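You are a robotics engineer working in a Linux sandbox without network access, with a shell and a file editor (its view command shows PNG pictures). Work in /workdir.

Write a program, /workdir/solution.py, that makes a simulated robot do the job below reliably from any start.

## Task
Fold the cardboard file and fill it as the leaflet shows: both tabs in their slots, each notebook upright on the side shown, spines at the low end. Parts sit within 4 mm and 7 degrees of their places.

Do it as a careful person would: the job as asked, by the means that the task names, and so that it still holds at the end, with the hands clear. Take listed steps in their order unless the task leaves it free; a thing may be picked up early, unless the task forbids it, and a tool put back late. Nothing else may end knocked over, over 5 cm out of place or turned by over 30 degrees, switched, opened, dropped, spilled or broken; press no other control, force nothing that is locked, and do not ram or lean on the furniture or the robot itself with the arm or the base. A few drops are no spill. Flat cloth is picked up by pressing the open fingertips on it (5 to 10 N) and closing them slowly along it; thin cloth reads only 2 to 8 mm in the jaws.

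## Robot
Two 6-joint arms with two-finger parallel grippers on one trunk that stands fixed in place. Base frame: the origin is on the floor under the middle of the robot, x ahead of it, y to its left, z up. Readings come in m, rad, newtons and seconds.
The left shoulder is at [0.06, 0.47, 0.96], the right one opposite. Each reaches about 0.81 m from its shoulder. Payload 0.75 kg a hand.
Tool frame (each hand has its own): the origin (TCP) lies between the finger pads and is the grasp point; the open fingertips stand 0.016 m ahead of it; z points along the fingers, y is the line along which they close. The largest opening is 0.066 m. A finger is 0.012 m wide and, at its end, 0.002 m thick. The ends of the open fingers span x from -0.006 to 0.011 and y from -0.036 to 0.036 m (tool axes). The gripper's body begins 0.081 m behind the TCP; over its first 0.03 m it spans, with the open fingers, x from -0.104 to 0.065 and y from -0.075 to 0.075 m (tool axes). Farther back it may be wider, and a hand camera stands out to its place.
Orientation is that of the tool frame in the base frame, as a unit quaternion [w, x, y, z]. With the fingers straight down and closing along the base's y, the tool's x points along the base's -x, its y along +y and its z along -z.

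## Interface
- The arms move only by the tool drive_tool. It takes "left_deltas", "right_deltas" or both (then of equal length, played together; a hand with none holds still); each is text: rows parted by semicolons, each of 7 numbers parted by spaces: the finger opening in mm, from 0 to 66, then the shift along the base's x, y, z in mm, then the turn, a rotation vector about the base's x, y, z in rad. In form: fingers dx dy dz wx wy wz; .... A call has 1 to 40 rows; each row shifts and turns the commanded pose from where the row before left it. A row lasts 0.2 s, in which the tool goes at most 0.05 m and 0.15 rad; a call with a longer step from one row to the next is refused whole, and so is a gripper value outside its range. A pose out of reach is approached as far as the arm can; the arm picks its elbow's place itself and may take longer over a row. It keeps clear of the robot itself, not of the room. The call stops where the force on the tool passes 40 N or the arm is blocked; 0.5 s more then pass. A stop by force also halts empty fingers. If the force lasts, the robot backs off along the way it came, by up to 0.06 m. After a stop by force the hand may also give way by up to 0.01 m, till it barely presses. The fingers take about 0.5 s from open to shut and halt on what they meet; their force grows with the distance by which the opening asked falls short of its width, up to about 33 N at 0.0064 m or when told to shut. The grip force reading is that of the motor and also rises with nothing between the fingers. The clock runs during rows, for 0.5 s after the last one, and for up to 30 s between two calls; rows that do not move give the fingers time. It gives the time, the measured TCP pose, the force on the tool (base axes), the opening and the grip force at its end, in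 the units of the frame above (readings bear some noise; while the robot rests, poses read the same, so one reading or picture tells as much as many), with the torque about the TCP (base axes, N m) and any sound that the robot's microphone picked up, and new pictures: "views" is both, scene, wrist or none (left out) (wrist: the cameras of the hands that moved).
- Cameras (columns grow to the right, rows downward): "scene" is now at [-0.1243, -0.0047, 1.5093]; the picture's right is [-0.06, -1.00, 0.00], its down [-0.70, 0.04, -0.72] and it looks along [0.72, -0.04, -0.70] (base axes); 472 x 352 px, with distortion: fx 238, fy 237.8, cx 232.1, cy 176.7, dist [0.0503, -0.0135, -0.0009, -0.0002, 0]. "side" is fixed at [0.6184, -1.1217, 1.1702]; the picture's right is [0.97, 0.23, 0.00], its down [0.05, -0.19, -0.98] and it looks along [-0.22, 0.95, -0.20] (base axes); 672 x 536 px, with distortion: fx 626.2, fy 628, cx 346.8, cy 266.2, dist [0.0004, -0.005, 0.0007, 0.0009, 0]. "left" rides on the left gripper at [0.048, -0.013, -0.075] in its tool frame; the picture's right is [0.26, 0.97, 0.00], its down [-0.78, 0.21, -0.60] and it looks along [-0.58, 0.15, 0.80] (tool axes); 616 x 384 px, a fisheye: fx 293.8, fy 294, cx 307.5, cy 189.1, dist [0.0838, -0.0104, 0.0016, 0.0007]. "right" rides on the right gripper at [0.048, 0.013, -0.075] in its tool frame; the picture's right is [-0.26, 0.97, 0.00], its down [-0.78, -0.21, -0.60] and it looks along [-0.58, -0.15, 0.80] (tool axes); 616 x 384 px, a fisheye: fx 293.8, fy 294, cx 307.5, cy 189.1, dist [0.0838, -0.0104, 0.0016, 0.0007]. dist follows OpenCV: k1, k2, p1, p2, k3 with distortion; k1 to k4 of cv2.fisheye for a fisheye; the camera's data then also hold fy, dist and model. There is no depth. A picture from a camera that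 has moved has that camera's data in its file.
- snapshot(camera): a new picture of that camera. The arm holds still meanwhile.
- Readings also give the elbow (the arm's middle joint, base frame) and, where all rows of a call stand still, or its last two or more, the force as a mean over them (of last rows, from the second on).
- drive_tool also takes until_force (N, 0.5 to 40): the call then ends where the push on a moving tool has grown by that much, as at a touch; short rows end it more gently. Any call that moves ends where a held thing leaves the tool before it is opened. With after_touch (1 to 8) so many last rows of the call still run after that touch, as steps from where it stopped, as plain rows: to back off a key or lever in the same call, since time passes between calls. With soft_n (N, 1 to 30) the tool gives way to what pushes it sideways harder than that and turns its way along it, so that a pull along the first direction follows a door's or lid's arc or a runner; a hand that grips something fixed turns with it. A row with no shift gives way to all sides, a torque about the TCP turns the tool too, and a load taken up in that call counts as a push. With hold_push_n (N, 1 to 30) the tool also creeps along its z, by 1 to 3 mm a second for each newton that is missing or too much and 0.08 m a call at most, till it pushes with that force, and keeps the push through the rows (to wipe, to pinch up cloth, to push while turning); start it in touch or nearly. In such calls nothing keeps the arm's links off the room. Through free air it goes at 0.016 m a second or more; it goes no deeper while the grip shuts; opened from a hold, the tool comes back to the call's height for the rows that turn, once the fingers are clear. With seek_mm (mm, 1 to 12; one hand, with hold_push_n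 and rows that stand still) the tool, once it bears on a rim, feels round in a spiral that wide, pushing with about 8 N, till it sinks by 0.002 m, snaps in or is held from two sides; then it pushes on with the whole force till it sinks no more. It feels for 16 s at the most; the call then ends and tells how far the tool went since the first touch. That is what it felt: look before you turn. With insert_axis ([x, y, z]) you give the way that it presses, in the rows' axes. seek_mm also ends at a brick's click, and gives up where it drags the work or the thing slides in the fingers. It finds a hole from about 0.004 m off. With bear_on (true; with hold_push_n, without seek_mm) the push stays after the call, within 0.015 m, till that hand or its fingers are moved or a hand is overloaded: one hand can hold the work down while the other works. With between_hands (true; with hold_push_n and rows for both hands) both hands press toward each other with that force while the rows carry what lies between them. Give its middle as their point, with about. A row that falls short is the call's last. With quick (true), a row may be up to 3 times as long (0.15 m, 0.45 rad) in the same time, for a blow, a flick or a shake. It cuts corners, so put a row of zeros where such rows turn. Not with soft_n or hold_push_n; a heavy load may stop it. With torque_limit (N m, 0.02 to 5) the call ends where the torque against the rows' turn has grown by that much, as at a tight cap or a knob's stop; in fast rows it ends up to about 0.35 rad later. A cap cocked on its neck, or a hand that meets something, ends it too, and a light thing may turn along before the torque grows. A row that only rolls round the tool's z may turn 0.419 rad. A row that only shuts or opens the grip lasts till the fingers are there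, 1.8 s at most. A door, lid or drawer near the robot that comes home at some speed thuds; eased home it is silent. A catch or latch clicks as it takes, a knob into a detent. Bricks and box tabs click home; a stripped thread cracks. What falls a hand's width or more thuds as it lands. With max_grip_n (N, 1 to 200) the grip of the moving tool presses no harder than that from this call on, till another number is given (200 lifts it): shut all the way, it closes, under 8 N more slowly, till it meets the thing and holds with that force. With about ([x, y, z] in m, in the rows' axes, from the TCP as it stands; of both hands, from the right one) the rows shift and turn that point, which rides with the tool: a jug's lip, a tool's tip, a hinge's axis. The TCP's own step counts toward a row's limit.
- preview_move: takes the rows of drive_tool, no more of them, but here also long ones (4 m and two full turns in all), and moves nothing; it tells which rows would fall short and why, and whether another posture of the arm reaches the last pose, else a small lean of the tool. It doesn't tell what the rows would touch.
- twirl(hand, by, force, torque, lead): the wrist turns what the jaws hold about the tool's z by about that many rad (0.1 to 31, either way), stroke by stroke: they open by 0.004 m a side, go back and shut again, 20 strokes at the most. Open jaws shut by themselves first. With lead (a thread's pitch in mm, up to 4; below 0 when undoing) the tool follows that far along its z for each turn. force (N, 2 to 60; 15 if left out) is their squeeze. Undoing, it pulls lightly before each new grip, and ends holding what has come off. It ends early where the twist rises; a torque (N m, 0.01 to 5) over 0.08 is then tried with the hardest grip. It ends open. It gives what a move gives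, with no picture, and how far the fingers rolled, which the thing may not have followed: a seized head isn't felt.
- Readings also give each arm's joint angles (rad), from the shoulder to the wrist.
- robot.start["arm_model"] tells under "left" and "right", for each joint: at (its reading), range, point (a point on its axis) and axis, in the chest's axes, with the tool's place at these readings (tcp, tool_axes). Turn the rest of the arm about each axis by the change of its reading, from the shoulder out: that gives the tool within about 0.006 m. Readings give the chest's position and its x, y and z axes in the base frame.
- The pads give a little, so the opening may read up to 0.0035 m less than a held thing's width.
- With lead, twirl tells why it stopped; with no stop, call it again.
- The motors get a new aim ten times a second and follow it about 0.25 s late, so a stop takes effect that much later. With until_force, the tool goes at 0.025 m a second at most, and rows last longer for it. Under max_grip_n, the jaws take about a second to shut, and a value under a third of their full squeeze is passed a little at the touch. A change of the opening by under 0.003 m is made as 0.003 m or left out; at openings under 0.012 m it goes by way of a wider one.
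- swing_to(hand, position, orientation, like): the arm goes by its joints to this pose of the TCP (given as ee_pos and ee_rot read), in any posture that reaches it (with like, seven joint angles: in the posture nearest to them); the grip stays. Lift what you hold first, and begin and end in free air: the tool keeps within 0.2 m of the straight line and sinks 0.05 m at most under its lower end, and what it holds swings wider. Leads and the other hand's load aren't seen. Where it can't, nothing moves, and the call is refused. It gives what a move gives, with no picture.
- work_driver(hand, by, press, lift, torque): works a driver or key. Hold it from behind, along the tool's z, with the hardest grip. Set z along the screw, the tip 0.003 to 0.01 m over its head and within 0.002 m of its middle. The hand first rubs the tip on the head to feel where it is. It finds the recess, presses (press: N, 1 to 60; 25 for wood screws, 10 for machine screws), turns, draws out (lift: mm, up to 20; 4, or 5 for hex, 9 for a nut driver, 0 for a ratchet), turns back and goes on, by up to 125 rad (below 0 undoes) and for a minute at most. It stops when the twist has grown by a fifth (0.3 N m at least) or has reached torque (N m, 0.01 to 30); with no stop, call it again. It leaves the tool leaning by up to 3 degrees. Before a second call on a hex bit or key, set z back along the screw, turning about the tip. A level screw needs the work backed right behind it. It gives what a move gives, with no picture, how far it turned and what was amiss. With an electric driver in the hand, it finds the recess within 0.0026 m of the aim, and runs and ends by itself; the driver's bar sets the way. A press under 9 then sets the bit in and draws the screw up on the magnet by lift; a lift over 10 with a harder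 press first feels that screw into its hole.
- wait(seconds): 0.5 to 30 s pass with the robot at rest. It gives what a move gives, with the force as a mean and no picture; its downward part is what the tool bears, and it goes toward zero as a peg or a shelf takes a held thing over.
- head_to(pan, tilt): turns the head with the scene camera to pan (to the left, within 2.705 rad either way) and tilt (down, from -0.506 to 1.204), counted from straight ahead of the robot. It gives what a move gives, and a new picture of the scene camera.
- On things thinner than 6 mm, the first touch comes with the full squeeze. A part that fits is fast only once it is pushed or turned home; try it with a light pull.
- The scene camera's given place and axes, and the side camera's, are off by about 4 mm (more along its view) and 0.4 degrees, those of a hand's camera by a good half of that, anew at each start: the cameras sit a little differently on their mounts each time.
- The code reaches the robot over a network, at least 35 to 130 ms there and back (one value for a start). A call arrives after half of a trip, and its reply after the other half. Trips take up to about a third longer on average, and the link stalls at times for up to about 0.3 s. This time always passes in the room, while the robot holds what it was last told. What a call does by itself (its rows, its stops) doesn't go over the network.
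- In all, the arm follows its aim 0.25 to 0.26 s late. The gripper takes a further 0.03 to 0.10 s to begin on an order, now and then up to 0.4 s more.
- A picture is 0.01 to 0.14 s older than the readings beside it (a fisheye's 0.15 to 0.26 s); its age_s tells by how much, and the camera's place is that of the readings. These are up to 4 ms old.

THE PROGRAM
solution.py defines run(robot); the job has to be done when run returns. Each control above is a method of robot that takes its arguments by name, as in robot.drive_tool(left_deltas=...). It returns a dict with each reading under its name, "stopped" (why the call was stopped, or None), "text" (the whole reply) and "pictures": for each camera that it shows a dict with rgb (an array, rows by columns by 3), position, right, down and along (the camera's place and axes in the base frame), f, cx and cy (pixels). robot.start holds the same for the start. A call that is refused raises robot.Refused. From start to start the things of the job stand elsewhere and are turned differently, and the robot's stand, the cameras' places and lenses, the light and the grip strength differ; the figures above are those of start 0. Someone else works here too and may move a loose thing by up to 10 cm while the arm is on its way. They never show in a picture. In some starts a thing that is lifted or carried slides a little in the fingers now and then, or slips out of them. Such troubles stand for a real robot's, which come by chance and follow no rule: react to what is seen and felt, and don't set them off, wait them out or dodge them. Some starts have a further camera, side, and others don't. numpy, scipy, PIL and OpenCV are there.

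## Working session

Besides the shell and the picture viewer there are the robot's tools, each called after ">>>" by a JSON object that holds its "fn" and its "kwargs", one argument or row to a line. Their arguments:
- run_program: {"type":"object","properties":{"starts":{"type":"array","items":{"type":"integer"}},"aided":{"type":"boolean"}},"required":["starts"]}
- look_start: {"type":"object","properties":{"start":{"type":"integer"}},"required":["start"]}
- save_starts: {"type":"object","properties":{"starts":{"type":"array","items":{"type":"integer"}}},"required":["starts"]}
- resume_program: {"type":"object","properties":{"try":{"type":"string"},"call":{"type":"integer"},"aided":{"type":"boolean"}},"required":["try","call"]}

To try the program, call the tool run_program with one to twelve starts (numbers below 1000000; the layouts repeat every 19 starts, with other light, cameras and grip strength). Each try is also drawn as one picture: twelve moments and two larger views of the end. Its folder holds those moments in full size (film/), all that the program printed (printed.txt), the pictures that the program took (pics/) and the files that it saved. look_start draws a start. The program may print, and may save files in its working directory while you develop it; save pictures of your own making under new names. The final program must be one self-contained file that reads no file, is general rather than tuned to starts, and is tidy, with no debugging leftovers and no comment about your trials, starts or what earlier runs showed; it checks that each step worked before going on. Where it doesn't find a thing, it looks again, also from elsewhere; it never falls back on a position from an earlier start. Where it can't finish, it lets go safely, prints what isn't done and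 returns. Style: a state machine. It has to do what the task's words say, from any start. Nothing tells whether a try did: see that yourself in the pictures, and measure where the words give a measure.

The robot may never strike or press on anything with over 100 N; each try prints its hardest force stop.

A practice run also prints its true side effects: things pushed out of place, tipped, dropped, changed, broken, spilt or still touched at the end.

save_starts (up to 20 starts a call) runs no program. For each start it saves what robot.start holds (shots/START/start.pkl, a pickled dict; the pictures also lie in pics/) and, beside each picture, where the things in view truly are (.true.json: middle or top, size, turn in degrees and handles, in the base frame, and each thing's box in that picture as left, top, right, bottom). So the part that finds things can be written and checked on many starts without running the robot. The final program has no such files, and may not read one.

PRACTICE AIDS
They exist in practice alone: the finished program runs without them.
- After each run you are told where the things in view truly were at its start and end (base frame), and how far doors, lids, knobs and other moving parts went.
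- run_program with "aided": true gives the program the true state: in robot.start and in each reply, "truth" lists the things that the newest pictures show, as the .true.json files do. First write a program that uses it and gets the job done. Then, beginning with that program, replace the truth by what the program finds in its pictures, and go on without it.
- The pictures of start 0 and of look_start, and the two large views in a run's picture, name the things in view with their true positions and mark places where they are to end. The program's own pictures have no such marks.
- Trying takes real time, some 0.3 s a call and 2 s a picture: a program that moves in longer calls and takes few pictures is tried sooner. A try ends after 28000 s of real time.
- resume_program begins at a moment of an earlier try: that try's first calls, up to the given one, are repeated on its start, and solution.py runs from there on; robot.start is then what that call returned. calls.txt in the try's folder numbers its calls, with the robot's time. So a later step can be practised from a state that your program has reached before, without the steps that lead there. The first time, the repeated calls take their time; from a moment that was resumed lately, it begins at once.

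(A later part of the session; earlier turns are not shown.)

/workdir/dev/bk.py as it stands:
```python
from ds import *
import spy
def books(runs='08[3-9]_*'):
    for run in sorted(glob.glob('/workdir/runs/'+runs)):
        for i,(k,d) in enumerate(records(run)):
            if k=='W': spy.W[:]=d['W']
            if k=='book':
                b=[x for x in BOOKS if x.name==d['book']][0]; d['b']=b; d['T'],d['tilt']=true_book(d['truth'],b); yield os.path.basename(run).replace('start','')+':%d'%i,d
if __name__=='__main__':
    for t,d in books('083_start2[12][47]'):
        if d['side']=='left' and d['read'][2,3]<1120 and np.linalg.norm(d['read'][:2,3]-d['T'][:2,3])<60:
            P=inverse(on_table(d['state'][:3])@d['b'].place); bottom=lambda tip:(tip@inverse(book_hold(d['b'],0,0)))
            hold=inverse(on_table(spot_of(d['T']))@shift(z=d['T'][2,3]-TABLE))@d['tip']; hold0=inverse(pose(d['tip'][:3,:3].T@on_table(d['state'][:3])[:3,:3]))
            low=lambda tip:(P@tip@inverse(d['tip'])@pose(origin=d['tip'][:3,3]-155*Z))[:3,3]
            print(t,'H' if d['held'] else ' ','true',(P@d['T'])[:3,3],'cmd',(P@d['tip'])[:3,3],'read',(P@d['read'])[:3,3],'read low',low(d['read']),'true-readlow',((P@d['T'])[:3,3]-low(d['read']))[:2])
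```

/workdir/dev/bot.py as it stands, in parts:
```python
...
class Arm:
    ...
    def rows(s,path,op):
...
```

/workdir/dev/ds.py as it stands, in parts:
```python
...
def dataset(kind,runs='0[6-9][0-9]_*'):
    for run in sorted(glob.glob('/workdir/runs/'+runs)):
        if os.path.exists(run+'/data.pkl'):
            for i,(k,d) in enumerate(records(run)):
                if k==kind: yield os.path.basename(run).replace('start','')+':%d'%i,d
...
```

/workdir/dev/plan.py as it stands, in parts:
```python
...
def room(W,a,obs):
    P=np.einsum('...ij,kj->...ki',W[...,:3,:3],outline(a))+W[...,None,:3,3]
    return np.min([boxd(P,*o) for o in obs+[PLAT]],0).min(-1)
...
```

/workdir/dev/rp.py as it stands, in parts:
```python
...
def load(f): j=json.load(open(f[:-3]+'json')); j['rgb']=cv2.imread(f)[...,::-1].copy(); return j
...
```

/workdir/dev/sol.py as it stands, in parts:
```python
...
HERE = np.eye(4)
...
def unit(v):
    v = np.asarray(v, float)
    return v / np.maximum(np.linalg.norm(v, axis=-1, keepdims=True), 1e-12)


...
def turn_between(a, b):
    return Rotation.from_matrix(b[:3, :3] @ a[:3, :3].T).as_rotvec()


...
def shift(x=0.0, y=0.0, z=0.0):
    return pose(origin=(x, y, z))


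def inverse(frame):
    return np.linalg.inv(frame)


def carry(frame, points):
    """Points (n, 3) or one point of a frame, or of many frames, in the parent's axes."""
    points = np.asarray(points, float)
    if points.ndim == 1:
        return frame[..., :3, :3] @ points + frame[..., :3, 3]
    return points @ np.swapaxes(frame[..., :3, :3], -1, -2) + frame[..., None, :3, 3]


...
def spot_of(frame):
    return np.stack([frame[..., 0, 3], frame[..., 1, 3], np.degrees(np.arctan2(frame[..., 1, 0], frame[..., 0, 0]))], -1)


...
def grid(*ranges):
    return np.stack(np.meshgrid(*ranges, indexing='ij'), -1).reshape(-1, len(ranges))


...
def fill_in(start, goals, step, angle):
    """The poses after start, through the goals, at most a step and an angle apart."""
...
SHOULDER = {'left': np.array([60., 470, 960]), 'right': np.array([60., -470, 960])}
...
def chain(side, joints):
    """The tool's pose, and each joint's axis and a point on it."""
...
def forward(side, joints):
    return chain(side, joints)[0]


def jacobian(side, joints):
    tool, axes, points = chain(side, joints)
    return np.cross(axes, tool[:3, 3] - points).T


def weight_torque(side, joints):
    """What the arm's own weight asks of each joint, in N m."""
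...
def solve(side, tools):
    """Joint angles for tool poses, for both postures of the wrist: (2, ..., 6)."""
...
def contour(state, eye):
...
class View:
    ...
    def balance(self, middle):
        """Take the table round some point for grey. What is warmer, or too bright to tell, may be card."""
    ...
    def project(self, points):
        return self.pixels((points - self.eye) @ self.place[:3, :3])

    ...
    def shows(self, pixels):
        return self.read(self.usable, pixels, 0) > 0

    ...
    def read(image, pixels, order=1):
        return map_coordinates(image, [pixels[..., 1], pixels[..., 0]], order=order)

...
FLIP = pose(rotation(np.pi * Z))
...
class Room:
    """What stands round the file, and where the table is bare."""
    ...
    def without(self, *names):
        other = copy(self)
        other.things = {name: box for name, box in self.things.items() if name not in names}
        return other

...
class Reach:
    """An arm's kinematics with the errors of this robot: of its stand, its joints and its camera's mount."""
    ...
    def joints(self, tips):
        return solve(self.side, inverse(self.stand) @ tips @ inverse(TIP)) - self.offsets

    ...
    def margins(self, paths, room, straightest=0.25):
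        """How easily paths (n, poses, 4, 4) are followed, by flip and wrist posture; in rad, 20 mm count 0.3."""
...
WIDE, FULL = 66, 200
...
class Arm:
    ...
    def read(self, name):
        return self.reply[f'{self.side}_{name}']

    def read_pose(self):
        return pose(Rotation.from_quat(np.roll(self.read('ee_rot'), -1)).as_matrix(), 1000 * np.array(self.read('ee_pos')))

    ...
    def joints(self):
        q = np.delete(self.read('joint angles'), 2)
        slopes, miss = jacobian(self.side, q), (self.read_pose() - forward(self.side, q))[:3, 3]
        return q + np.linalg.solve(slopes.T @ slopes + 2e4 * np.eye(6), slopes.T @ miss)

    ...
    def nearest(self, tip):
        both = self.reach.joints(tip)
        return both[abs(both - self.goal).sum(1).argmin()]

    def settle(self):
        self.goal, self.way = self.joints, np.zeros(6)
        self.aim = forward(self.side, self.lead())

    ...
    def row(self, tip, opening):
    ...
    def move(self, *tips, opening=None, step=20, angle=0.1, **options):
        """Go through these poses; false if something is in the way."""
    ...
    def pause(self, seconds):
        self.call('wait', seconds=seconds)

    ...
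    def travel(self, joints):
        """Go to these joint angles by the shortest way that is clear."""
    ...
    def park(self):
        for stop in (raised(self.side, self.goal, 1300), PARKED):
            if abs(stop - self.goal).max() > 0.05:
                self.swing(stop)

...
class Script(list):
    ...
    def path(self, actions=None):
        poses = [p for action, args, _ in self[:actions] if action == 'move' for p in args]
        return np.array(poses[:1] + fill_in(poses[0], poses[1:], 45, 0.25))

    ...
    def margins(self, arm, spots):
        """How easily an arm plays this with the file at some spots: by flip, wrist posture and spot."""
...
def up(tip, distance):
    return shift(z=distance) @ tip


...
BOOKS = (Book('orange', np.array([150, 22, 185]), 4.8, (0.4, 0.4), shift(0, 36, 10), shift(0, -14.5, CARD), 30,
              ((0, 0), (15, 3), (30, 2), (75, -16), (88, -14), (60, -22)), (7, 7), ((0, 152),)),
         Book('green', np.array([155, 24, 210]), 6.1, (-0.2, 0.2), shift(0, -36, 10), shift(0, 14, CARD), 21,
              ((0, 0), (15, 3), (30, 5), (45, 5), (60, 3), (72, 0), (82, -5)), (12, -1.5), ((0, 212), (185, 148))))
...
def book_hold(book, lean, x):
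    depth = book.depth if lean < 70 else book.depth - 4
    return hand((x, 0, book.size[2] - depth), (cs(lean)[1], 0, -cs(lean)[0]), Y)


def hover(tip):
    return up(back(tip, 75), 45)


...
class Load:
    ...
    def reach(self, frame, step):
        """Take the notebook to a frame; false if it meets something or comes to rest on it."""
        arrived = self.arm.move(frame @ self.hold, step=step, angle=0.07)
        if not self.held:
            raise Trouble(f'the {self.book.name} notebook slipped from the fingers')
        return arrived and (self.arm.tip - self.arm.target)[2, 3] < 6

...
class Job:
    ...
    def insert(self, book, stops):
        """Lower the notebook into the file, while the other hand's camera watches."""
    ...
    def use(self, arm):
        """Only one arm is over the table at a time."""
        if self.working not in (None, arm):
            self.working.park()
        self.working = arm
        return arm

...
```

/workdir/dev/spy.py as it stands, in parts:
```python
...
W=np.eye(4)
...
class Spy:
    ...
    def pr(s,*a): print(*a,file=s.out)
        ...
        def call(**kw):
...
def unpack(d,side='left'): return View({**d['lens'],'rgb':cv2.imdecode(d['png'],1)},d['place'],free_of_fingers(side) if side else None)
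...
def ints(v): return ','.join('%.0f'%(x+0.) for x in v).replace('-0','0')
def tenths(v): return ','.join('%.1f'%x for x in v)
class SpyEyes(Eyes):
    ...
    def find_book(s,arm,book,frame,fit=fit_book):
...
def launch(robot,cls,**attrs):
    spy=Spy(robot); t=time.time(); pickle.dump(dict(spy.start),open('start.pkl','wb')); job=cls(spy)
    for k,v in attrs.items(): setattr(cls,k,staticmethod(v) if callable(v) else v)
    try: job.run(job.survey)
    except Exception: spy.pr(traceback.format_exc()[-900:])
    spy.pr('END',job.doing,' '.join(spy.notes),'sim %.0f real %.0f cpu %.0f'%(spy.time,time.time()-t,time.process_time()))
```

View /workdir/dev/a.png

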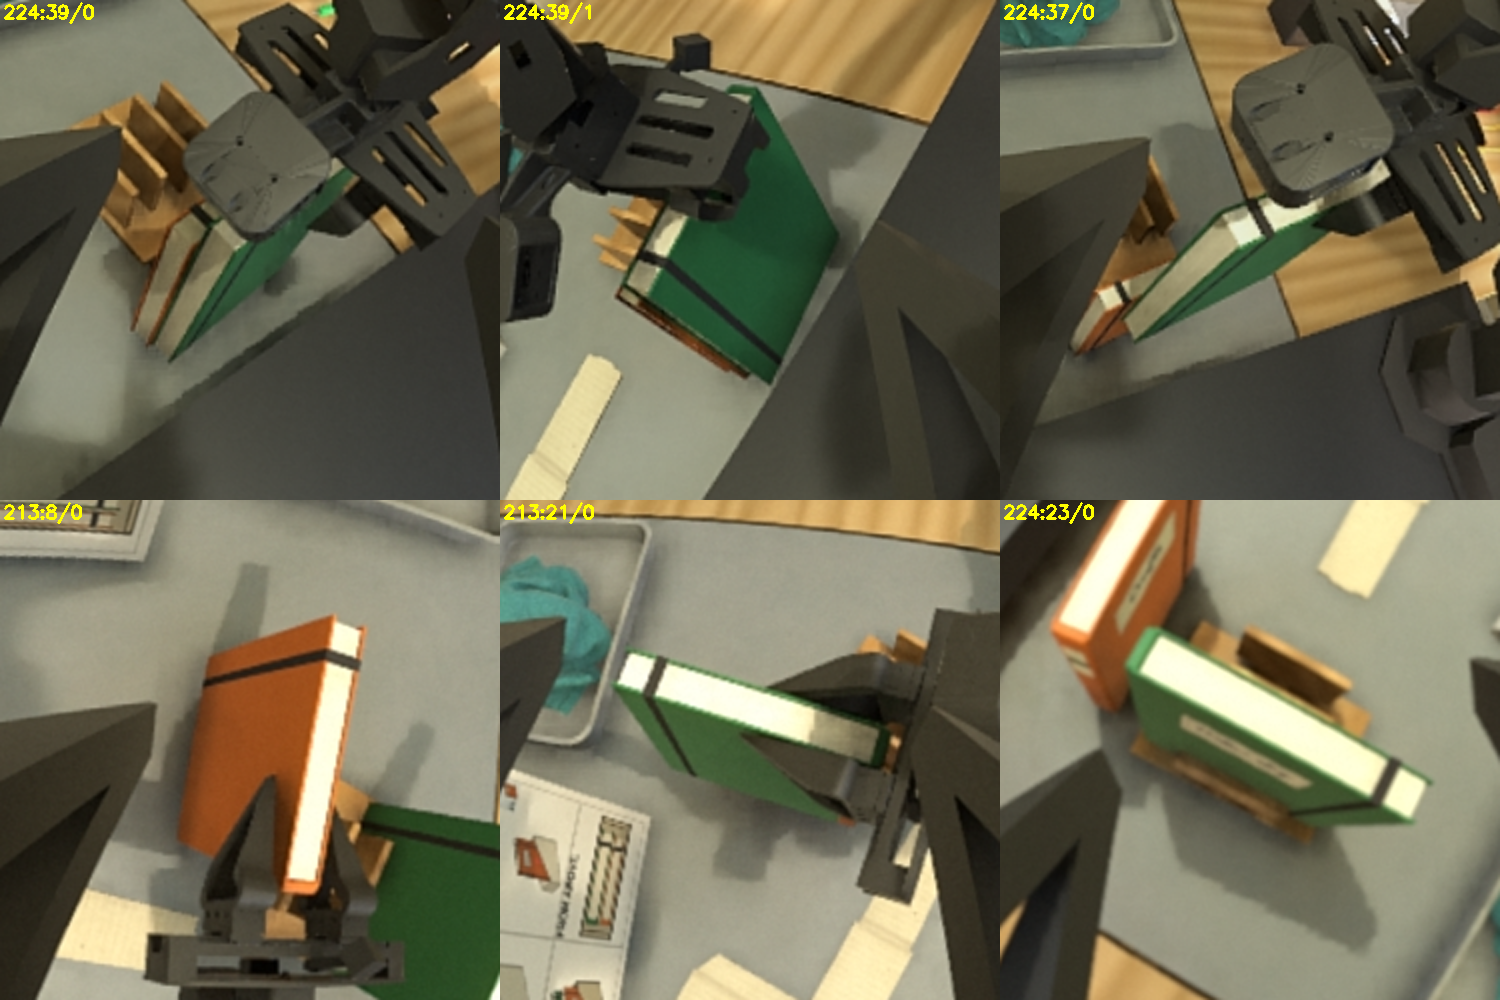

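```bash
cd /workdir && cut -c1-230 runs/083_start213/out.txt; grep -n "left the tool" -r runs/083_start213/calls.txt | head; python3 - <<'E'
import sys; sys.path.insert(0,'dev')
from bk import *
# colour statistics
rng=np.random.default_rng(0)
F=list(dataset('file')); rows=[]
for i in rng.permutation(len(F))[:40]:
    t,d=F[i]
    if d['true'] is None or d['true'][3]<40: continue
    v=unpack(d['views'][0],d['side']).balance(d['true'][:2]); e=contour(d['true'],v.eye); P=v.project(e.points-7*e.across); P=P[v.shows(P)]
    r,y=v.read(v.redness,P),v.read(v.yellowness,P); k=(y>0.1)
    if k.sum()>20: rows.append((np.median(r[k]),np.median(y[k]),*np.percentile(r[k]/y[k],(5,50,95))))
np.set_printoptions(precision=2); print('card',np.percentile(rows,(0,10,50,90,100),0))
R={'orange':[],'green':[]}
for t,d in books('08[23]_*'):
    if not d['views'] or d['tilt']>2: continue
    v=unpack(d['views'][0],d['side']).balance(d['T'][:2,3]); b=d['b']; s=np.sign(carry(inverse(d['T']),v.eye)[1])
    P=v.project(carry(d['T'],grid(np.arange(-60,40,10),[s*b.size[1]/2],np.arange(130,170,10)))); P=P[v.shows(P)]
    if len(P)>20: R[b.name].append([np.median(v.read(m,P)) for m in (v.redness,v.yellowness,*np.moveaxis(v.rgb.astype(float),2,0))])
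for n in R: print(n,np.percentile(R[n],(10,30,50,70,90),0))
E
```

```text
virtual [480. -20. -10.] 1.3029896446570866
  43 begin 
   orange r2 true tilt 0.0 err -1.8,3.1,-3.7 yaw -0.4 seen 1.2,0.9  
   orange held2 true @0.1,6.2,155.5 yaw 0.1 tilt 1.0 err 1.0,-2.0,-3.5 yaw -0.8 seen -0.6,0.4  
   orange held2 true @-2.2,7.8,137.5 yaw 1.1 tilt 1.0 err -0.4,-1.6,-1.6 yaw -0.2 seen -0.4,-0.9  
   orange l2 true @0.1,0.1,-0.5 yaw 0.1 tilt 0.0 err 0.3,-3.4,-1.6 yaw -1.1 seen -1.2,0.9  
   orange l2 true @0.2,5.2,-0.5 yaw 1.1 tilt 0.0 err -0.5,-5.6,-4.3 yaw -0.5 seen -0.6,1.0  
 100 orange:((75,-16),(0,152),0)(0.43) 
   orange l2 true @0.2,5.2,-0.5 yaw 1.1 tilt 0.0 err -0.1,-2.7,0.9 yaw -0.1 seen -1.2,-0.2  
   green r2 true tilt 0.0 err -0.6,2.4,-2.7 yaw -0.6 seen 0.8,0.4  
   green held4 true @-184.1,13.9,148.0 yaw 0.1 tilt 1.0 FAILED 
 154 green:((60,3),(185,148),70)(0.32) RECOVER(the green notebook is not where it should be)
   orange l2 true @0.2,5.2,-0.5 yaw 1.1 tilt 0.0 err -0.0,-3.9,0.5 yaw -0.3 seen -1.9,0.2  
   green r2 true tilt 2.0 err 0.4,2.6,-3.7 yaw 0.3 seen 0.1,-1.6  
 179 green:((60,3),(185,148),0)(0.32) slip RECOVER(the green notebook slipped from the fingers)
   orange l2 true @0.2,5.2,-0.5 yaw 1.1 tilt 0.0 err 1.6,-4.1,0.3 yaw 0.1 seen -1.8,-1.0  
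   green r2 true tilt 2.0 err 0.6,1.9,-4.7 yaw 0.3 seen 0.1,-1.9  
   green held2 true @-185.8,11.6,150.0 yaw 0.1 tilt 1.0 err -6.8,-2.8,-2.5 yaw -2.6 seen -1.1,7.3  
   green held4 true @7.0,1.3,115.0 yaw 2.1 tilt 6.0 FAILED 
 243 green:((72,0),(185,148),0)(0.41) RECOVER(the green notebook is not where it should be)
   orange l2 true @-0.6,4.1,-0.5 yaw 2.1 tilt 0.0 err 0.7,-2.2,1.6 yaw -0.4 seen -1.5,-0.2  
   green r2 true tilt 2.0 err 0.0,2.7,-4.0 yaw -0.7 seen 0.1,-1.9  
   green held2 true @-162.4,11.7,149.0 yaw 0.1 tilt 14.0 err -0.5,-1.7,-3.4 yaw 0.5 seen -0.3,-14.1  
END green:((72,0),(185,148),70)(0.36) STOP the force on the tool passed its limit at 40 N STOP the force on the tool passed its limit at 40 N STOP the force on the tool passed its limit at 40 N STOP the force on the tool passed it
card [[0.05 0.12 0.24 0.34 0.48]
 [0.06 0.13 0.27 0.4  0.56]
 [0.09 0.17 0.41 0.48 0.63]
 [0.1  0.22 0.45 0.59 0.76]
 [0.13 0.23 0.46 0.65 0.81]]
orange [[  0.03   0.13  81.18  52.17  23.2 ]
 [  0.21   0.27 115.85  66.35  26.7 ]
 [  0.53   0.57 138.83  79.1   32.42]
 [  0.57   0.66 152.16  88.83  44.38]
 [  0.59   0.71 170.91 107.96  70.28]]
green [[ -0.56   0.22  44.9   73.55  38.79]
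 [ -0.45   0.27  49.82  82.48  45.85]
 [ -0.38   0.31  55.92  84.91  51.86]
 [ -0.25   0.38  68.59  95.14  60.56]
 [ -0.1    0.39 103.54 109.11  72.78]]
```

```bash
cd /workdir && grep -n "green" runs/083_start217/out.txt | cut -c1-260; ls runs/083_start217 runs/083_start217/film | head -30; grep -n -i "blocked" runs/083_start217/calls.txt | head -5 | cut -c1-300; sed -n 100,106p runs/083_start217/calls.txt | cut -c1-250
```

```text
12:   green r2 true tilt 0.0 err 0.3,-0.1,-1.5 yaw -0.5 seen 0.1,0.6  
13: 155 green:((45,5),(0,212),70)(0.46) STOP the arm was blocked; the commanded pose is now the RECOVER(the green notebook met something)
15:   green r2 true tilt 0.0 err 2.9,-1.8,-1.8 yaw -0.2 seen -0.7,-0.6  
16: 182 green:((45,5),(185,148),70)(0.31) STOP the arm was blocked; the commanded pose is now the RECOVER(the green notebook met something)
33:   green r2 true tilt 0.0 err 3.3,-2.0,-0.8 yaw 0.3 seen -0.6,-1.0  
34: 347 green:((60,3),(0,212),0)(0.53) STOP the arm was blocked; the commanded pose is now the RECOVER(the green notebook met something)
36:   green r2 true tilt 0.0 err -0.4,-0.4,-0.8 yaw 0.2 seen -0.0,0.6  
37:END green:((60,3),(0,212),70)(0.53) STOP the arm was blocked; the commanded pose is now the sim 627 real 855 cpu 110
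runs/083_start217:
calls.txt
data.pkl
film
film.png
out.txt
pics
printed.txt
solution.py
start.pkl

runs/083_start217/film:
00_0s.png
01_10s.png
02_66s.png
03_100s.png
04_133s.png
05_187s.png
06_232s.png
07_303s.png
08_370s.png
09_453s.png
10_591s.png
11_627s.png
100 213.8 s drive_tool
101 215.1 s drive_tool
102 215.9 s drive_tool
103 216.8 s drive_tool
104 218.8 s swing_to
105 219.5 s drive_tool
106 220.6 s swing_to
```

```bash
cd /workdir && sed -n 128,150p runs/083_start217/calls.txt | tr '\n' ';'; python3 - <<'E'
import sys; sys.path.insert(0,'dev')
from bk import *
np.set_printoptions(precision=2)
D=dict(books('083_start217'))
for t,lean,x in (('083_217:13',45,5),('083_217:34',60,3)):
    d=D[t]; b=d['b']; F=d['found']; print(spot_of(F))
    for flip in (HERE,FLIP):
        for dz in (0,8,76):
            q=Reach('right').joints(up(F,dz)@book_hold(b,lean,x)@flip)
            for k in q:
                if (np.minimum(k-LOWEST,HIGHEST-k)>-0.1).all(): print(lean,flip[0,0],dz,k,weight_torque('right',k)-6.1*jacobian('right',k).T@Z/1000)
for t,d in D.items():
    if d['book']=='green': print(t,d['truth']['green notebook']['centre'],d['truth']['green notebook']['yaw'])
print([ (n,t['centre'],t['yaw']) for n,t in d['truth'].items() if 'rack' in n])
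E
```

```text
128 251.6 s swing_to;129 252.3 s drive_tool;130 253.9 s swing_to;131 254.6 s drive_tool;132 255.6 s snapshot;133 258.1 s swing_to;134 260.2 s swing_to;135 262.3 s swing_to;136 263.1 s drive_tool;137 264.4 s swing_to;138 265.2 s drive_tool;139 270.1 s swing_to;140 271.6 s swing_to;141 272.4 s drive_tool;142 273.4 s drive_tool;143 276.7 s drive_tool;144 277.7 s drive_tool;145 278.9 s drive_tool;146 281.3 s drive_tool;147 284.7 s drive_tool;148 285.4 s drive_tool;149 286.4 s drive_tool;150 287.6 s drive_tool;[ 682.49 -146.33   54.42]
45 1.0 0 [ 0.37  0.95  0.59  0.49  0.97 -0.73] [ 0.   14.26  6.73 -0.76  1.03  0.  ]
45 1.0 0 [ 0.37  0.95  0.59 -2.66 -0.97  2.41] [ 0.   14.26  6.73 -0.76 -1.03  0.  ]
45 1.0 8 [ 0.37  0.95  0.56  0.48  1.   -0.71] [ 0.   14.27  6.72 -0.76  1.04  0.  ]
45 1.0 8 [ 0.37  0.95  0.56 -2.67 -1.    2.43] [ 0.   14.27  6.72 -0.76 -1.04  0.  ]
45 1.0 76 [ 0.37  1.03  0.2   0.42  1.26 -0.57] [ 0.   14.16  6.4  -0.71  1.16  0.  ]
45 1.0 76 [ 0.37  1.03  0.2  -2.72 -1.26  2.57] [ 0.   14.16  6.4  -0.71 -1.16  0.  ]
45 -1.0 0 [0.36 0.92 0.66 0.5  0.94 2.38] [ 0.   14.    6.57 -0.66  0.86 -0.  ]
45 -1.0 0 [ 0.36  0.92  0.66 -2.64 -0.94 -0.76] [ 0.   14.    6.57 -0.66 -0.86 -0.  ]
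45 -1.0 8 [0.36 0.92 0.64 0.49 0.96 2.4 ] [ 0.   14.    6.57 -0.66  0.88 -0.  ]
45 -1.0 8 [ 0.36  0.92  0.64 -2.65 -0.96 -0.74] [ 0.   14.    6.57 -0.66 -0.88 -0.  ]
45 -1.0 76 [0.36 1.03 0.2  0.42 1.26 2.56] [ 0.   14.03  6.25 -0.62  0.99 -0.  ]
45 -1.0 76 [ 0.36  1.03  0.2  -2.72 -1.26 -0.58] [ 0.   14.03  6.25 -0.62 -0.99 -0.  ]
[ 697.52 -146.5    53.22]
60 1.0 0 [ 0.32  0.82  1.    1.04  0.61 -1.28] [ 0.   13.82  6.78 -0.91  0.5  -0.  ]
60 1.0 0 [ 0.32  0.82  1.   -2.1  -0.61  1.86] [ 0.   13.82  6.78 -0.91 -0.5  -0.  ]
60 1.0 8 [ 0.32  0.81  0.99  1.01  0.62 -1.25] [ 0.   13.81  6.81 -0.92  0.54 -0.  ]
60 1.0 8 [ 0.32  0.81  0.99 -2.13 -0.62  1.89] [ 0.   13.81  6.81 -0.92 -0.54 -0.  ]
60 1.0 76 [ 0.32  0.77  0.84  0.83  0.74 -1.01] [ 0.   13.75  6.95 -0.94  0.91 -0.  ]
60 1.0 76 [ 0.32  0.77  0.84 -2.32 -0.74  2.13] [ 0.   13.75  6.95 -0.94 -0.91 -0.  ]
60 -1.0 0 [0.32 0.82 1.03 1.07 0.6  1.82] [ 0.   13.66  6.64 -0.84  0.4   0.  ]
60 -1.0 0 [ 0.32  0.82  1.03 -2.07 -0.6  -1.32] [ 0.   13.66  6.64 -0.84 -0.4   0.  ]
60 -1.0 8 [0.32 0.81 1.02 1.04 0.61 1.85] [ 0.   13.65  6.67 -0.84  0.45  0.  ]
60 -1.0 8 [ 0.32  0.81  1.02 -2.1  -0.61 -1.29] [ 0.   13.65  6.67 -0.84 -0.45  0.  ]
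60 -1.0 76 [0.32 0.76 0.88 0.85 0.72 2.1 ] [ 0.   13.58  6.84 -0.87  0.79  0.  ]
60 -1.0 76 [ 0.32  0.76  0.88 -2.29 -0.72 -1.04] [ 0.   13.58  6.84 -0.87 -0.79  0.  ]
083_217:13 [0.676, -0.147, 0.855] 55.0
083_217:16 [0.68, -0.149, 0.855] 54.0
083_217:34 [0.685, -0.15, 0.855] 53.0
083_217:37 [0.686, -0.149, 0.855] 53.0
[('notebook rack', [0.692, -0.08, 0.775], -36.0)]
```

View /workdir/runs/083_start217/film/11_627s.png

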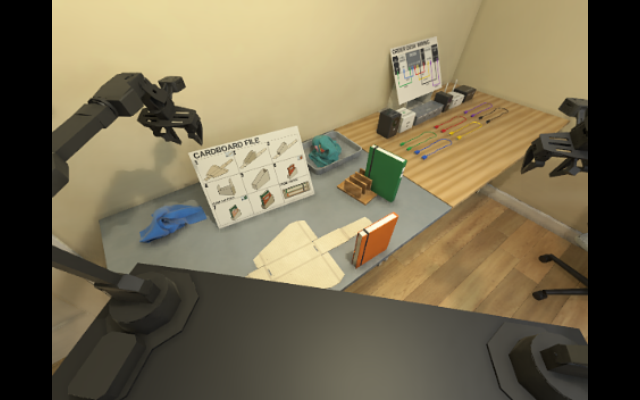

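```bash
cd /workdir && cp solution.py dev/virtual_wrapper.py && cat > solution.py <<'E'
import sys; sys.path.insert(0,'/workdir/dev')
from spy import *
class T(Logged):
    def calibrate(s):
        W[:]=HERE; calibrate(s.use(s.right), s.room, s.state, s.eyes.chance, 6, (300,500)); s.calibrated=True; s.true=s.state; return s.test
    def test(s):
        arm=s.right; pr=s.robot.pr
        def show(tag,ok=True):
            q=arm.joints; pr(tag,ok,'miss mrad',ints(1000*(arm.goal-q)),'aim-read',ints((arm.aim-arm.read_pose())[:3,3]),'tip-target',ints((arm.tip-arm.target)[:3,3]),'F',ints(arm.read('ft_force')),'q',np.round(q,2).tolist())
            if not ok: pr('   ',[l for l in arm.reply['text'].split('\n') if l.startswith('stopped')])
        for book,grip in ((BOOKS[1],(60,3)),(BOOKS[1],(82,-5))):
            frame=s.eyes.find_book(arm,book,s.room.books[book.name])[0]
            hold=book_hold(book,*grip); path=np.array([frame@hover(hold),frame@hold,up(frame,76)@hold])
            m=arm.reach.margins(path[None],s.room.without(book.name,'orange'),0.05)[...,0]; flip,post=np.unravel_index(m.argmax(),m.shape); pr(book.name,grip,m.max())
            if m.max()<0.02: continue
            tip=frame@hold@(FLIP if flip else HERE); arm.travel(arm.reach.joints(hover(tip))[post]); arm.grip(44,FULL); show('in',arm.move(tip,step=8))
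            arm.grip(0,FULL); show('grip'); arm.load=book.weight
            for dz in (3,8,14,22,32,45):
                goal=arm.nearest(up(tip,dz)); rows=[arm.row(t,0) for t in fill_in(arm.target,[up(tip,dz)],4,1)]; aim=arm.aim.copy()
                arm.call('drive_tool',right_deltas='; '.join(rows)); ok=not arm.reply['stopped']; show('up %d'%dz,ok)
                if not ok: arm.settle()
            show('down',arm.move(up(tip,-1),step=3)); arm.load=0; arm.move(arm.target); arm.grip(36); arm.move(up(arm.target,50),step=6); arm.grip(WIDE)
        arm.park()
def run(robot): launch(robot,T,MOST_TROUBLES=-5)
E
```

```text
(no output)
```

>>> {"fn": "run_program", "kwargs": {
  "starts": [217],
  "aided": true
}}

```text
start 217: the program ran to its end; ended at 135 s after 60 calls; force stops 0; side effects: none; picture: runs/084_start217/film.png
truly, at the start (base frame, m): cardboard file middle [0.306, 0.155, 0.741], turned -50.0 degrees; orange notebook middle [0.618, -0.105, 0.842], turned 55.0 degrees; green notebook middle [0.676, -0.147, 0.855], turned 55.0 degrees; cardboard file first side middle [0.251, 0.094, 0.741], turned to -0.0 degrees (shut 90.0, open 0.0); cardboard file second side middle [0.376, 0.199, 0.741], turned to -0.0 degrees (shut 90.0, open 0.0); cardboard file first side tall ear middle [0.306, 0.015, 0.741], turned to 0.0 degrees (shut 90.0, open 0.0); cardboard file second side tall ear middle [0.444, 0.131, 0.741], turned to 0.0 degrees (shut 90.0, open 0.0); cardboard file tall outer wall middle [0.408, 0.034, 0.741], turned to 0.0 degrees (shut 90.0, open 0.0); cardboard file first side low ear middle [0.193, 0.2, 0.741], turned to 0.0 degrees (shut 90.0, open 0.0); cardboard file second side low ear middle [0.282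, 0.275, 0.741], turned to 0.0 degrees (shut 90.0, open 0.0); cardboard file low outer wall middle [0.225, 0.252, 0.741], turned to 0.0 degrees (shut 90.0, open 0.0); cardboard file tall wall top middle [0.449, -0.015, 0.741], turned to -0.0 degrees (shut 90.0, open 0.0); cardboard file low wall top middle [0.204, 0.277, 0.741], turned to -0.0 degrees (shut 90.0, open 0.0); cardboard file low inner wall middle [0.184, 0.301, 0.741], turned to -0.0 degrees (shut 90.0, open 0.0); cardboard file tall inner wall middle [0.489, -0.063, 0.741], turned to -0.0 degrees (shut 90.0, open 0.0); file leaflet middle [0.599, 0.359, 0.873], turned -54.0 degrees
truly, at the end (base frame, m): cardboard file middle [0.306, 0.155, 0.741], turned -50.0 degrees; orange notebook middle [0.618, -0.105, 0.842], turned 55.0 degrees; green notebook middle [0.68, -0.143, 0.855], turned 55.0 degrees; file leaflet middle [0.599, 0.359, 0.873], turned -54.0 degrees; blue cloth middle [0.389, 0.672, 0.761], its own corners [[0.342, 0.766, 0.741], [0.367, 0.656, 0.741], [0.441, 0.544, 0.741], [0.426, 0.773, 0.744]], 24% lying open
truly, parts that move: cardboard file first side turns from 90 (shut) to 0 (open) degrees: -0 at the start, -0 to -0 on the way, -0 at the end; cardboard file second side turns from 90 (shut) to 0 (open) degrees: -0 at the start, -0 to -0 on the way, -0 at the end; cardboard file first side tall ear turns from 90 (shut) to 0 (open) degrees: 0 at the start, 0 to 0 on the way, 0 at the end; cardboard file second side tall ear turns from 90 (shut) to 0 (open) degrees: 0 at the start, 0 to 0 on the way, 0 at the end; cardboard file tall outer wall turns from 90 (shut) to 0 (open) degrees: 0 at the start, 0 to 0 on the way, 0 at the end; cardboard file first side low ear turns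 from 90 (shut) to 0 (open) degrees: 0 at the start, 0 to 0 on the way, 0 at the end; cardboard file second side low ear turns from 90 (shut) to 0 (open) degrees: 0 at the start, 0 to 0 on the way, 0 at the end; cardboard file low outer wall turns from 90 (shut) to 0 (open) degrees: 0 at the start, 0 to 0 on the way, 0 at the end
```

```bash
cd /workdir && cut -c1-330 runs/084_start217/out.txt
```

```text
   green r2 true tilt 0.0 err 5.3,-7.3,-2.5 yaw -0.6 seen -0.5,-0.0  
green (60, 3) 0.56012675960292
in True miss mrad -1,0,5,6,-1,-2 aim-read 3,2,12 tip-target 1,0,2 F -10,-4,1 q [0.35, 0.76, 1.13, 1.04, 0.57, 1.81]
grip True miss mrad -2,-4,8,-8,7,-1 aim-read 2,1,12 tip-target 2,1,2 F -11,-4,2 q [0.36, 0.76, 1.13, 1.05, 0.56, 1.8]
up 3 True miss mrad -3,-5,7,8,3,-11 aim-read 2,2,53 tip-target 1,2,-1 F 3,1,-8 q [0.36, 0.76, 1.13, 1.02, 0.57, 1.83]
up 8 True miss mrad -4,-9,4,10,0,-5 aim-read 3,2,58 tip-target -1,2,-6 F 7,2,-9 q [0.36, 0.76, 1.12, 1.01, 0.58, 1.84]
up 14 True miss mrad -4,-15,-1,5,4,-1 aim-read 3,2,63 tip-target -1,2,-11 F 1,1,-10 q [0.36, 0.76, 1.12, 0.99, 0.58, 1.86]
up 22 True miss mrad -3,-23,-3,6,1,7 aim-read 2,2,69 tip-target -2,1,-17 F 2,1,-12 q [0.36, 0.76, 1.11, 0.97, 0.59, 1.88]
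up 32 True miss mrad -3,-33,6,11,-2,-1 aim-read 1,1,73 tip-target -1,2,-21 F 4,0,-12 q [0.36, 0.76, 1.09, 0.93, 0.61, 1.93]
up 45 True miss mrad -3,-44,8,12,-4,2 aim-read -1,0,80 tip-target 0,2,-28 F 8,3,-12 q [0.36, 0.75, 1.06, 0.89, 0.63, 1.97]
down True miss mrad -3,0,5,-8,6,2 aim-read 1,-1,10 tip-target 1,2,3 F 2,1,2 q [0.36, 0.76, 1.13, 1.05, 0.56, 1.8]
   green r2 true tilt 0.0 err 5.4,-6.7,-3.2 yaw 0.2 seen -0.3,-0.0  
green (82, -5) 0.5332427823642211
in True miss mrad 1,5,-9,-11,-3,5 aim-read 4,4,11 tip-target -1,-1,1 F -8,-4,2 q [0.32, 0.78, 1.35, 1.98, 0.71, -2.23]
grip True miss mrad 1,2,-3,-9,-3,2 aim-read 3,3,11 tip-target 0,-1,1 F -10,-4,2 q [0.32, 0.78, 1.34, 1.97, 0.71, -2.23]
up 3 True miss mrad 0,-2,-4,-13,-3,12 aim-read 3,3,52 tip-target 0,0,-1 F 3,1,-8 q [0.32, 0.78, 1.34, 1.97, 0.71, -2.23]
up 8 True miss mrad -1,-8,-2,-2,0,7 aim-read 3,3,57 tip-target -1,0,-6 F -1,-1,-9 q [0.32, 0.78, 1.34, 1.95, 0.7, -2.21]
up 14 True miss mrad -1,-16,-1,0,1,7 aim-read 3,2,62 tip-target -1,1,-11 F 1,-1,-10 q [0.32, 0.78, 1.33, 1.94, 0.7, -2.2]
up 22 True miss mrad -1,-28,2,2,0,8 aim-read 2,2,69 tip-target 0,1,-19 F 4,1,-11 q [0.32, 0.77, 1.33, 1.92, 0.69, -2.17]
up 32 True miss mrad -1,-45,7,7,0,2 aim-read 1,1,78 tip-target 0,1,-28 F 8,2,-13 q [0.32, 0.77, 1.32, 1.89, 0.68, -2.14]
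up 45 True miss mrad -1,-64,10,9,0,3 aim-read -1,1,91 tip-target 1,2,-40 F 16,4,-17 q [0.32, 0.77, 1.31, 1.85, 0.67, -2.09]
down True miss mrad -2,6,-3,-3,-3,3 aim-read 1,2,11 tip-target -1,1,3 F 2,0,0 q [0.32, 0.78, 1.34, 1.97, 0.71, -2.23]
END begin  sim 135 real 176 cpu 40
```

```bash
cd /workdir && cat > solution.py <<'E'
import sys; sys.path.insert(0,'/workdir/dev')
from spy import *
class T(Logged):
    def calibrate(s):
        W[:]=HERE; calibrate(s.use(s.right), s.room, s.state, s.eyes.chance, 6, (300,500)); s.calibrated=True; s.true=s.state; return s.test
    def test(s):
        arm=s.right; pr=s.robot.pr
        def show(tag,ok=True):
            if not ok: pr('   ',[l[:200] for l in arm.reply['text'].split('\n') if l.startswith('stopped')])
            q=arm.joints; both=solve('right',arm.aim); a=both[abs(both-q).sum(1).argmin()]; _,ax,_=chain('right',q)
            tau=jacobian('right',q).T@arm.read('ft_force')/1000+ax@arm.read('moment')
            pr(tag,'q2 %.3f q3 %.3f z %.0f'%(q[1],q[2],arm.tip[2,3]),'aim-q',ints(1000*(a-q)[1:5]),'tau',tenths(tau[1:5]),'w',tenths(weight_torque('right',q)[1:3]))
        def joint(j,d,n):
            both=solve('right',arm.aim); a=both[abs(both-arm.joints).sum(1).argmin()]; a[j]+=d; led=forward('right',a); way,turn=led[:3,3]-arm.aim[:3,3],turn_between(arm.aim,led); arm.aim=led
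            arm.call('drive_tool',right_deltas='%.1f %.3f %.3f %.3f %.6f %.6f %.6f'%(arm.opening,*way,*turn)+'; %.1f 0 0 0 0 0 0'%arm.opening*n); ok=not arm.reply['stopped']; show('j%d %+.3f'%(j+1,d),ok); return ok
        book,grip=BOOKS[1],(60,3)
        frame=s.eyes.find_book(arm,book,s.room.books[book.name])[0]
        hold=book_hold(book,*grip); path=np.array([frame@hover(hold),frame@hold,up(frame,76)@hold])
        m=arm.reach.margins(path[None],s.room.without(book.name,'orange'),0.05)[...,0]; flip,post=np.unravel_index(m.argmax(),m.shape)
        tip=frame@hold@(FLIP if flip else HERE); arm.travel(arm.reach.joints(hover(tip))[post]); arm.grip(44,FULL); arm.move(up(tip,35),step=8); show('empty')
        for i in range(5): joint(1,-0.02,2)
        arm.settle(); arm.move(tip,step=8); arm.grip(0,FULL); show('grip'); arm.load=book.weight; arm.move(up(tip,3)); show('up3'); z=arm.tip[2,3]
        for i in range(12):
            if not joint(1,-0.02,2) or arm.tip[2,3]>z+40: break
        arm.pause(3); show('wait')
        arm.settle(); show('down',arm.move(up(tip,-1),step=3)); arm.load=0; arm.move(arm.target); arm.grip(36); arm.move(up(arm.target,50),step=6); arm.grip(WIDE)
        arm.park()
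def run(robot): launch(robot,T,MOST_TROUBLES=-5)
E
```

```text
(no output)
```

>>> {"fn": "run_program", "kwargs": {
  "starts": [217],
  "aided": true
}}

```text
start 217: the program ran to its end; ended at 111 s after 47 calls; force stops 0; side effects: none; picture: runs/085_start217/film.png
truly, at the start (base frame, m): cardboard file middle [0.306, 0.155, 0.741], turned -50.0 degrees; orange notebook middle [0.618, -0.105, 0.842], turned 55.0 degrees; green notebook middle [0.676, -0.147, 0.855], turned 55.0 degrees; cardboard file first side middle [0.251, 0.094, 0.741], turned to -0.0 degrees (shut 90.0, open 0.0); cardboard file second side middle [0.376, 0.199, 0.741], turned to -0.0 degrees (shut 90.0, open 0.0); cardboard file first side tall ear middle [0.306, 0.015, 0.741], turned to 0.0 degrees (shut 90.0, open 0.0); cardboard file second side tall ear middle [0.444, 0.131, 0.741], turned to 0.0 degrees (shut 90.0, open 0.0); cardboard file tall outer wall middle [0.408, 0.034, 0.741], turned to 0.0 degrees (shut 90.0, open 0.0); cardboard file first side low ear middle [0.193, 0.2, 0.741], turned to 0.0 degrees (shut 90.0, open 0.0); cardboard file second side low ear middle [0.282, 0.275, 0.741], turned to 0.0 degrees (shut 90.0, open 0.0); cardboard file low outer wall middle [0.225, 0.252, 0.741], turned to 0.0 degrees (shut 90.0, open 0.0); cardboard file tall wall top middle [0.449, -0.015, 0.741], turned to -0.0 degrees (shut 90.0, open 0.0); cardboard file low wall top middle [0.204, 0.277, 0.741], turned to -0.0 degrees (shut 90.0, open 0.0); cardboard file low inner wall middle [0.184, 0.301, 0.741], turned to -0.0 degrees (shut 90.0, open 0.0); cardboard file tall inner wall middle [0.489, -0.063, 0.741], turned to -0.0 degrees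 (shut 90.0, open 0.0); file leaflet middle [0.599, 0.359, 0.873], turned -54.0 degrees
truly, at the end (base frame, m): cardboard file middle [0.306, 0.155, 0.741], turned -50.0 degrees; orange notebook middle [0.618, -0.105, 0.842], turned 55.0 degrees; green notebook middle [0.678, -0.144, 0.855], turned 54.0 degrees; file leaflet middle [0.599, 0.359, 0.873], turned -54.0 degrees; blue cloth middle [0.389, 0.672, 0.761], its own corners [[0.342, 0.766, 0.741], [0.367, 0.656, 0.741], [0.441, 0.544, 0.741], [0.426, 0.773, 0.744]], 24% lying open
truly, parts that move: cardboard file first side turns from 90 (shut) to 0 (open) degrees: -0 at the start, -0 to -0 on the way, -0 at the end; cardboard file second side turns from 90 (shut) to 0 (open) degrees: -0 at the start, -0 to -0 on the way, -0 at the end; cardboard file first side tall ear turns from 90 (shut) to 0 (open) degrees: 0 at the start, 0 to 0 on the way, 0 at the end; cardboard file second side tall ear turns from 90 (shut) to 0 (open) degrees: 0 at the start, 0 to 0 on the way, 0 at the end; cardboard file tall outer wall turns from 90 (shut) to 0 (open) degrees: 0 at the start, 0 to 0 on the way, 0 at the end; cardboard file first side low ear turns from 90 (shut) to 0 (open) degrees: 0 at the start, 0 to 0 on the way, 0 at the end; cardboard file second side low ear turns from 90 (shut) to 0 (open) degrees: 0 at the start, 0 to 0 on the way, 0 at the end; cardboard file low outer wall turns from 90 (shut) to 0 (open) degrees: 0 at the start, 0 to 0 on the way, 0 at the end
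```

```bash
cd /workdir && cut -c1-330 runs/085_start217/out.txt
```

```text
   green r2 true tilt 0.0 err 5.5,-7.6,-2.5 yaw -0.8 seen -0.7,-0.0  
empty q2 0.718 q3 1.089 z 973 aim-q -6,-16,-4,-11 tau 0.3,2.3,-0.3,1.6 w 9.1,4.0
j2 -0.020 q2 0.718 q3 1.084 z 974 aim-q -27,-11,2,-10 tau 0.4,0.9,-0.2,0.6 w 9.1,4.0
j2 -0.020 q2 0.718 q3 1.083 z 976 aim-q -47,-10,1,2 tau 1.4,-0.8,0.0,-1.1 w 9.1,4.0
j2 -0.020 q2 0.699 q3 1.084 z 989 aim-q -48,-11,-4,2 tau 1.0,-1.7,0.1,-1.5 w 9.1,4.1
j2 -0.020 q2 0.685 q3 1.084 z 998 aim-q -54,-11,2,2 tau 2.4,1.0,-0.2,-0.1 w 9.0,4.1
j2 -0.020 q2 0.660 q3 1.083 z 1014 aim-q -49,-10,6,-2 tau 1.4,-0.2,-0.0,-0.6 w 8.9,4.1
grip q2 0.728 q3 1.159 z 952 aim-q 23,-19,-22,5 tau -2.3,-1.8,0.2,-0.2 w 9.1,4.0
up3 q2 0.727 q3 1.143 z 955 aim-q -34,-30,-1,6 tau 6.0,4.6,-0.8,0.8 w 9.1,4.0
j2 -0.020 q2 0.726 q3 1.130 z 960 aim-q -53,-18,9,-4 tau 6.4,4.3,-0.7,0.6 w 9.1,4.0
j2 -0.020 q2 0.725 q3 1.125 z 963 aim-q -72,-12,9,-5 tau 7.6,3.5,-0.7,-0.2 w 9.1,4.0
j2 -0.020 q2 0.724 q3 1.125 z 964 aim-q -90,-12,16,-6 tau 8.9,4.6,-0.8,-0.1 w 9.1,4.0
j2 -0.020 q2 0.724 q3 1.122 z 965 aim-q -110,-9,16,-7 tau 9.7,3.8,-0.8,-0.9 w 9.1,4.0
    ['stopped in row 3 (right hand): the arm was blocked; the commanded pose is now the measured one']
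j2 -0.020 q2 0.723 q3 1.122 z 966 aim-q -130,-10,6,-8 tau 2.7,2.0,-0.3,0.2 w 9.1,4.0
wait q2 0.725 q3 1.123 z 964 aim-q -132,-10,9,-10 tau 2.4,1.9,-0.3,0.4 w 9.1,4.0
down q2 0.744 q3 1.136 z 951 aim-q 1,0,-17,-1 tau -10.3,-6.5,1.4,-0.5 w 9.1,4.0
END begin STOP the arm was blocked; the commanded pose is now the sim 111 real 141 cpu 36
```

```bash
cd /workdir && cat > solution.py <<'E'
import sys; sys.path.insert(0,'/workdir/dev')
from spy import *
class T(Logged):
    def calibrate(s):
        W[:]=HERE; calibrate(s.use(s.right), s.room, s.state, s.eyes.chance, 6, (300,500)); s.calibrated=True; s.true=s.state; return s.test
    def test(s):
        arm=s.right; pr=s.robot.pr
        def aimq(): both=solve('right',arm.aim); return both[abs(both-arm.joints).sum(1).argmin()]
        def joint(j,d,n):
            a=aimq(); a[j]+=d; led=forward('right',a); way,turn=led[:3,3]-arm.aim[:3,3],turn_between(arm.aim,led); arm.aim=led
            arm.call('drive_tool',right_deltas='%.1f %.3f %.3f %.3f %.6f %.6f %.6f'%(arm.opening,*way,*turn)+'; %.1f 0 0 0 0 0 0'%arm.opening*n); return not arm.reply['stopped']
        book,grip=BOOKS[1],(60,3)
        frame=s.eyes.find_book(arm,book,s.room.books[book.name])[0]
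        hold=book_hold(book,*grip); path=np.array([frame@hover(hold),frame@hold,up(frame,120)@hold])
        m=arm.reach.margins(path[None],s.room.without(book.name,'orange'),0.05)[...,0]; flip,post=np.unravel_index(m.argmax(),m.shape)
        tip=frame@hold@(FLIP if flip else HERE); arm.travel(arm.reach.joints(hover(tip))[post]); arm.grip(44,FULL); arm.move(tip,step=8); arm.grip(0,FULL); arm.load=book.weight
        pr('lift',arm.move(up(tip,120),step=8),m.max()); out=unit((tip[:3,3]-SHOULDER['right'])*(1,1,0)); r0=np.linalg.norm((tip[:3,3]-SHOULDER['right'])[:2]); pr('r0',r0)
        for r in (520,570,600,620,640,660,680,700):
            goal=shift(*(r-r0)*out)@up(tip,110)
            if arm.reach.margins(goal[None,None],Room(),0.05).max()<0: pr(r,'no'); continue
            ok=arm.move(goal,step=10); q=arm.joints; tau=weight_torque('right',q)-arm.load*jacobian('right',q).T@Z/1000
            txt='r %d tau2 %.1f down: %.0f up:'%(r,tau[1],1000*(aimq()-q)[1])
            for i in range(9):
                ok=joint(1,-0.03 if i==0 else -0.015,1); txt+=' %.0f/%.0f'%(1000*(aimq()-arm.joints)[1],1000*(arm.joints-q)[1])
                if not ok or (arm.joints-q)[1]<-0.03: break
            pr(txt,ok)
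            if not ok: break
        arm.settle()
def run(robot): launch(robot,T,MOST_TROUBLES=-5)
E
python3 - <<'E'
import sys; sys.path.insert(0,'/workdir/dev')
from spy import *
import json
for S in range(19):
    f=glob.glob('/workdir/shots/%d/**/*scene*.true.json'%S,recursive=True)
    if not f: continue
    th=json.load(open(f[0])); th=th if isinstance(th,list) else th.get('things',th)
    o={t['name']:t for t in th}
    print(S,*['%s r%.0f az%.0f yaw%.0f'%(n[0],np.hypot(*(1000*np.array(o[n]['centre'][:2])-(60,-470))),np.degrees(np.arctan2(*(1000*np.array(o[n]['centre'][:2])-(60,-470))[::-1])),o[n]['yaw']) for n in ('orange notebook','green notebook') if n in o],'left r%.0f'%np.hypot(*(1000*np.array(o['green notebook']['centre'][:2])-(60,470))))
E
```

```text
0 o r643 az26 yaw75 g r699 az22 yaw75 left r937
1 o r708 az29 yaw15 g r693 az23 yaw15 left r919
2 o r545 az42 yaw20 g r524 az34 yaw20 left r775
3 o r469 az50 yaw34 g r455 az41 yaw34 left r724
4 o r481 az48 yaw-25 g r412 az45 yaw-25 left r708
5 o r362 az29 yaw-5 g r328 az18 yaw-5 left r893
6 o r505 az49 yaw-34 g r433 az48 yaw-34 left r683
7 o r514 az47 yaw-30 g r444 az44 yaw-30 left r704
8 o r667 az33 yaw55 g r696 az28 yaw55 left r872
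9 o r685 az37 yaw23 g r672 az31 yaw23 left r832
10 o r489 az42 yaw24 g r473 az34 yaw24 left r785
11 o r533 az46 yaw-30 g r465 az44 yaw-30 left r700
12 o r434 az50 yaw1 g r382 az43 yaw1 left r735
13 o r716 az29 yaw24 g r713 az23 yaw24 left r931
14 o r665 az32 yaw39 g r678 az26 yaw39 left r888
15 o r505 az48 yaw6 g r460 az41 yaw6 left r724
16 o r669 az39 yaw62 g r701 az33 yaw62 left r806
17 o r564 az44 yaw-27 g r496 az42 yaw-27 left r712
18 o r443 az46 yaw11 g r406 az38 yaw11 left r762
```

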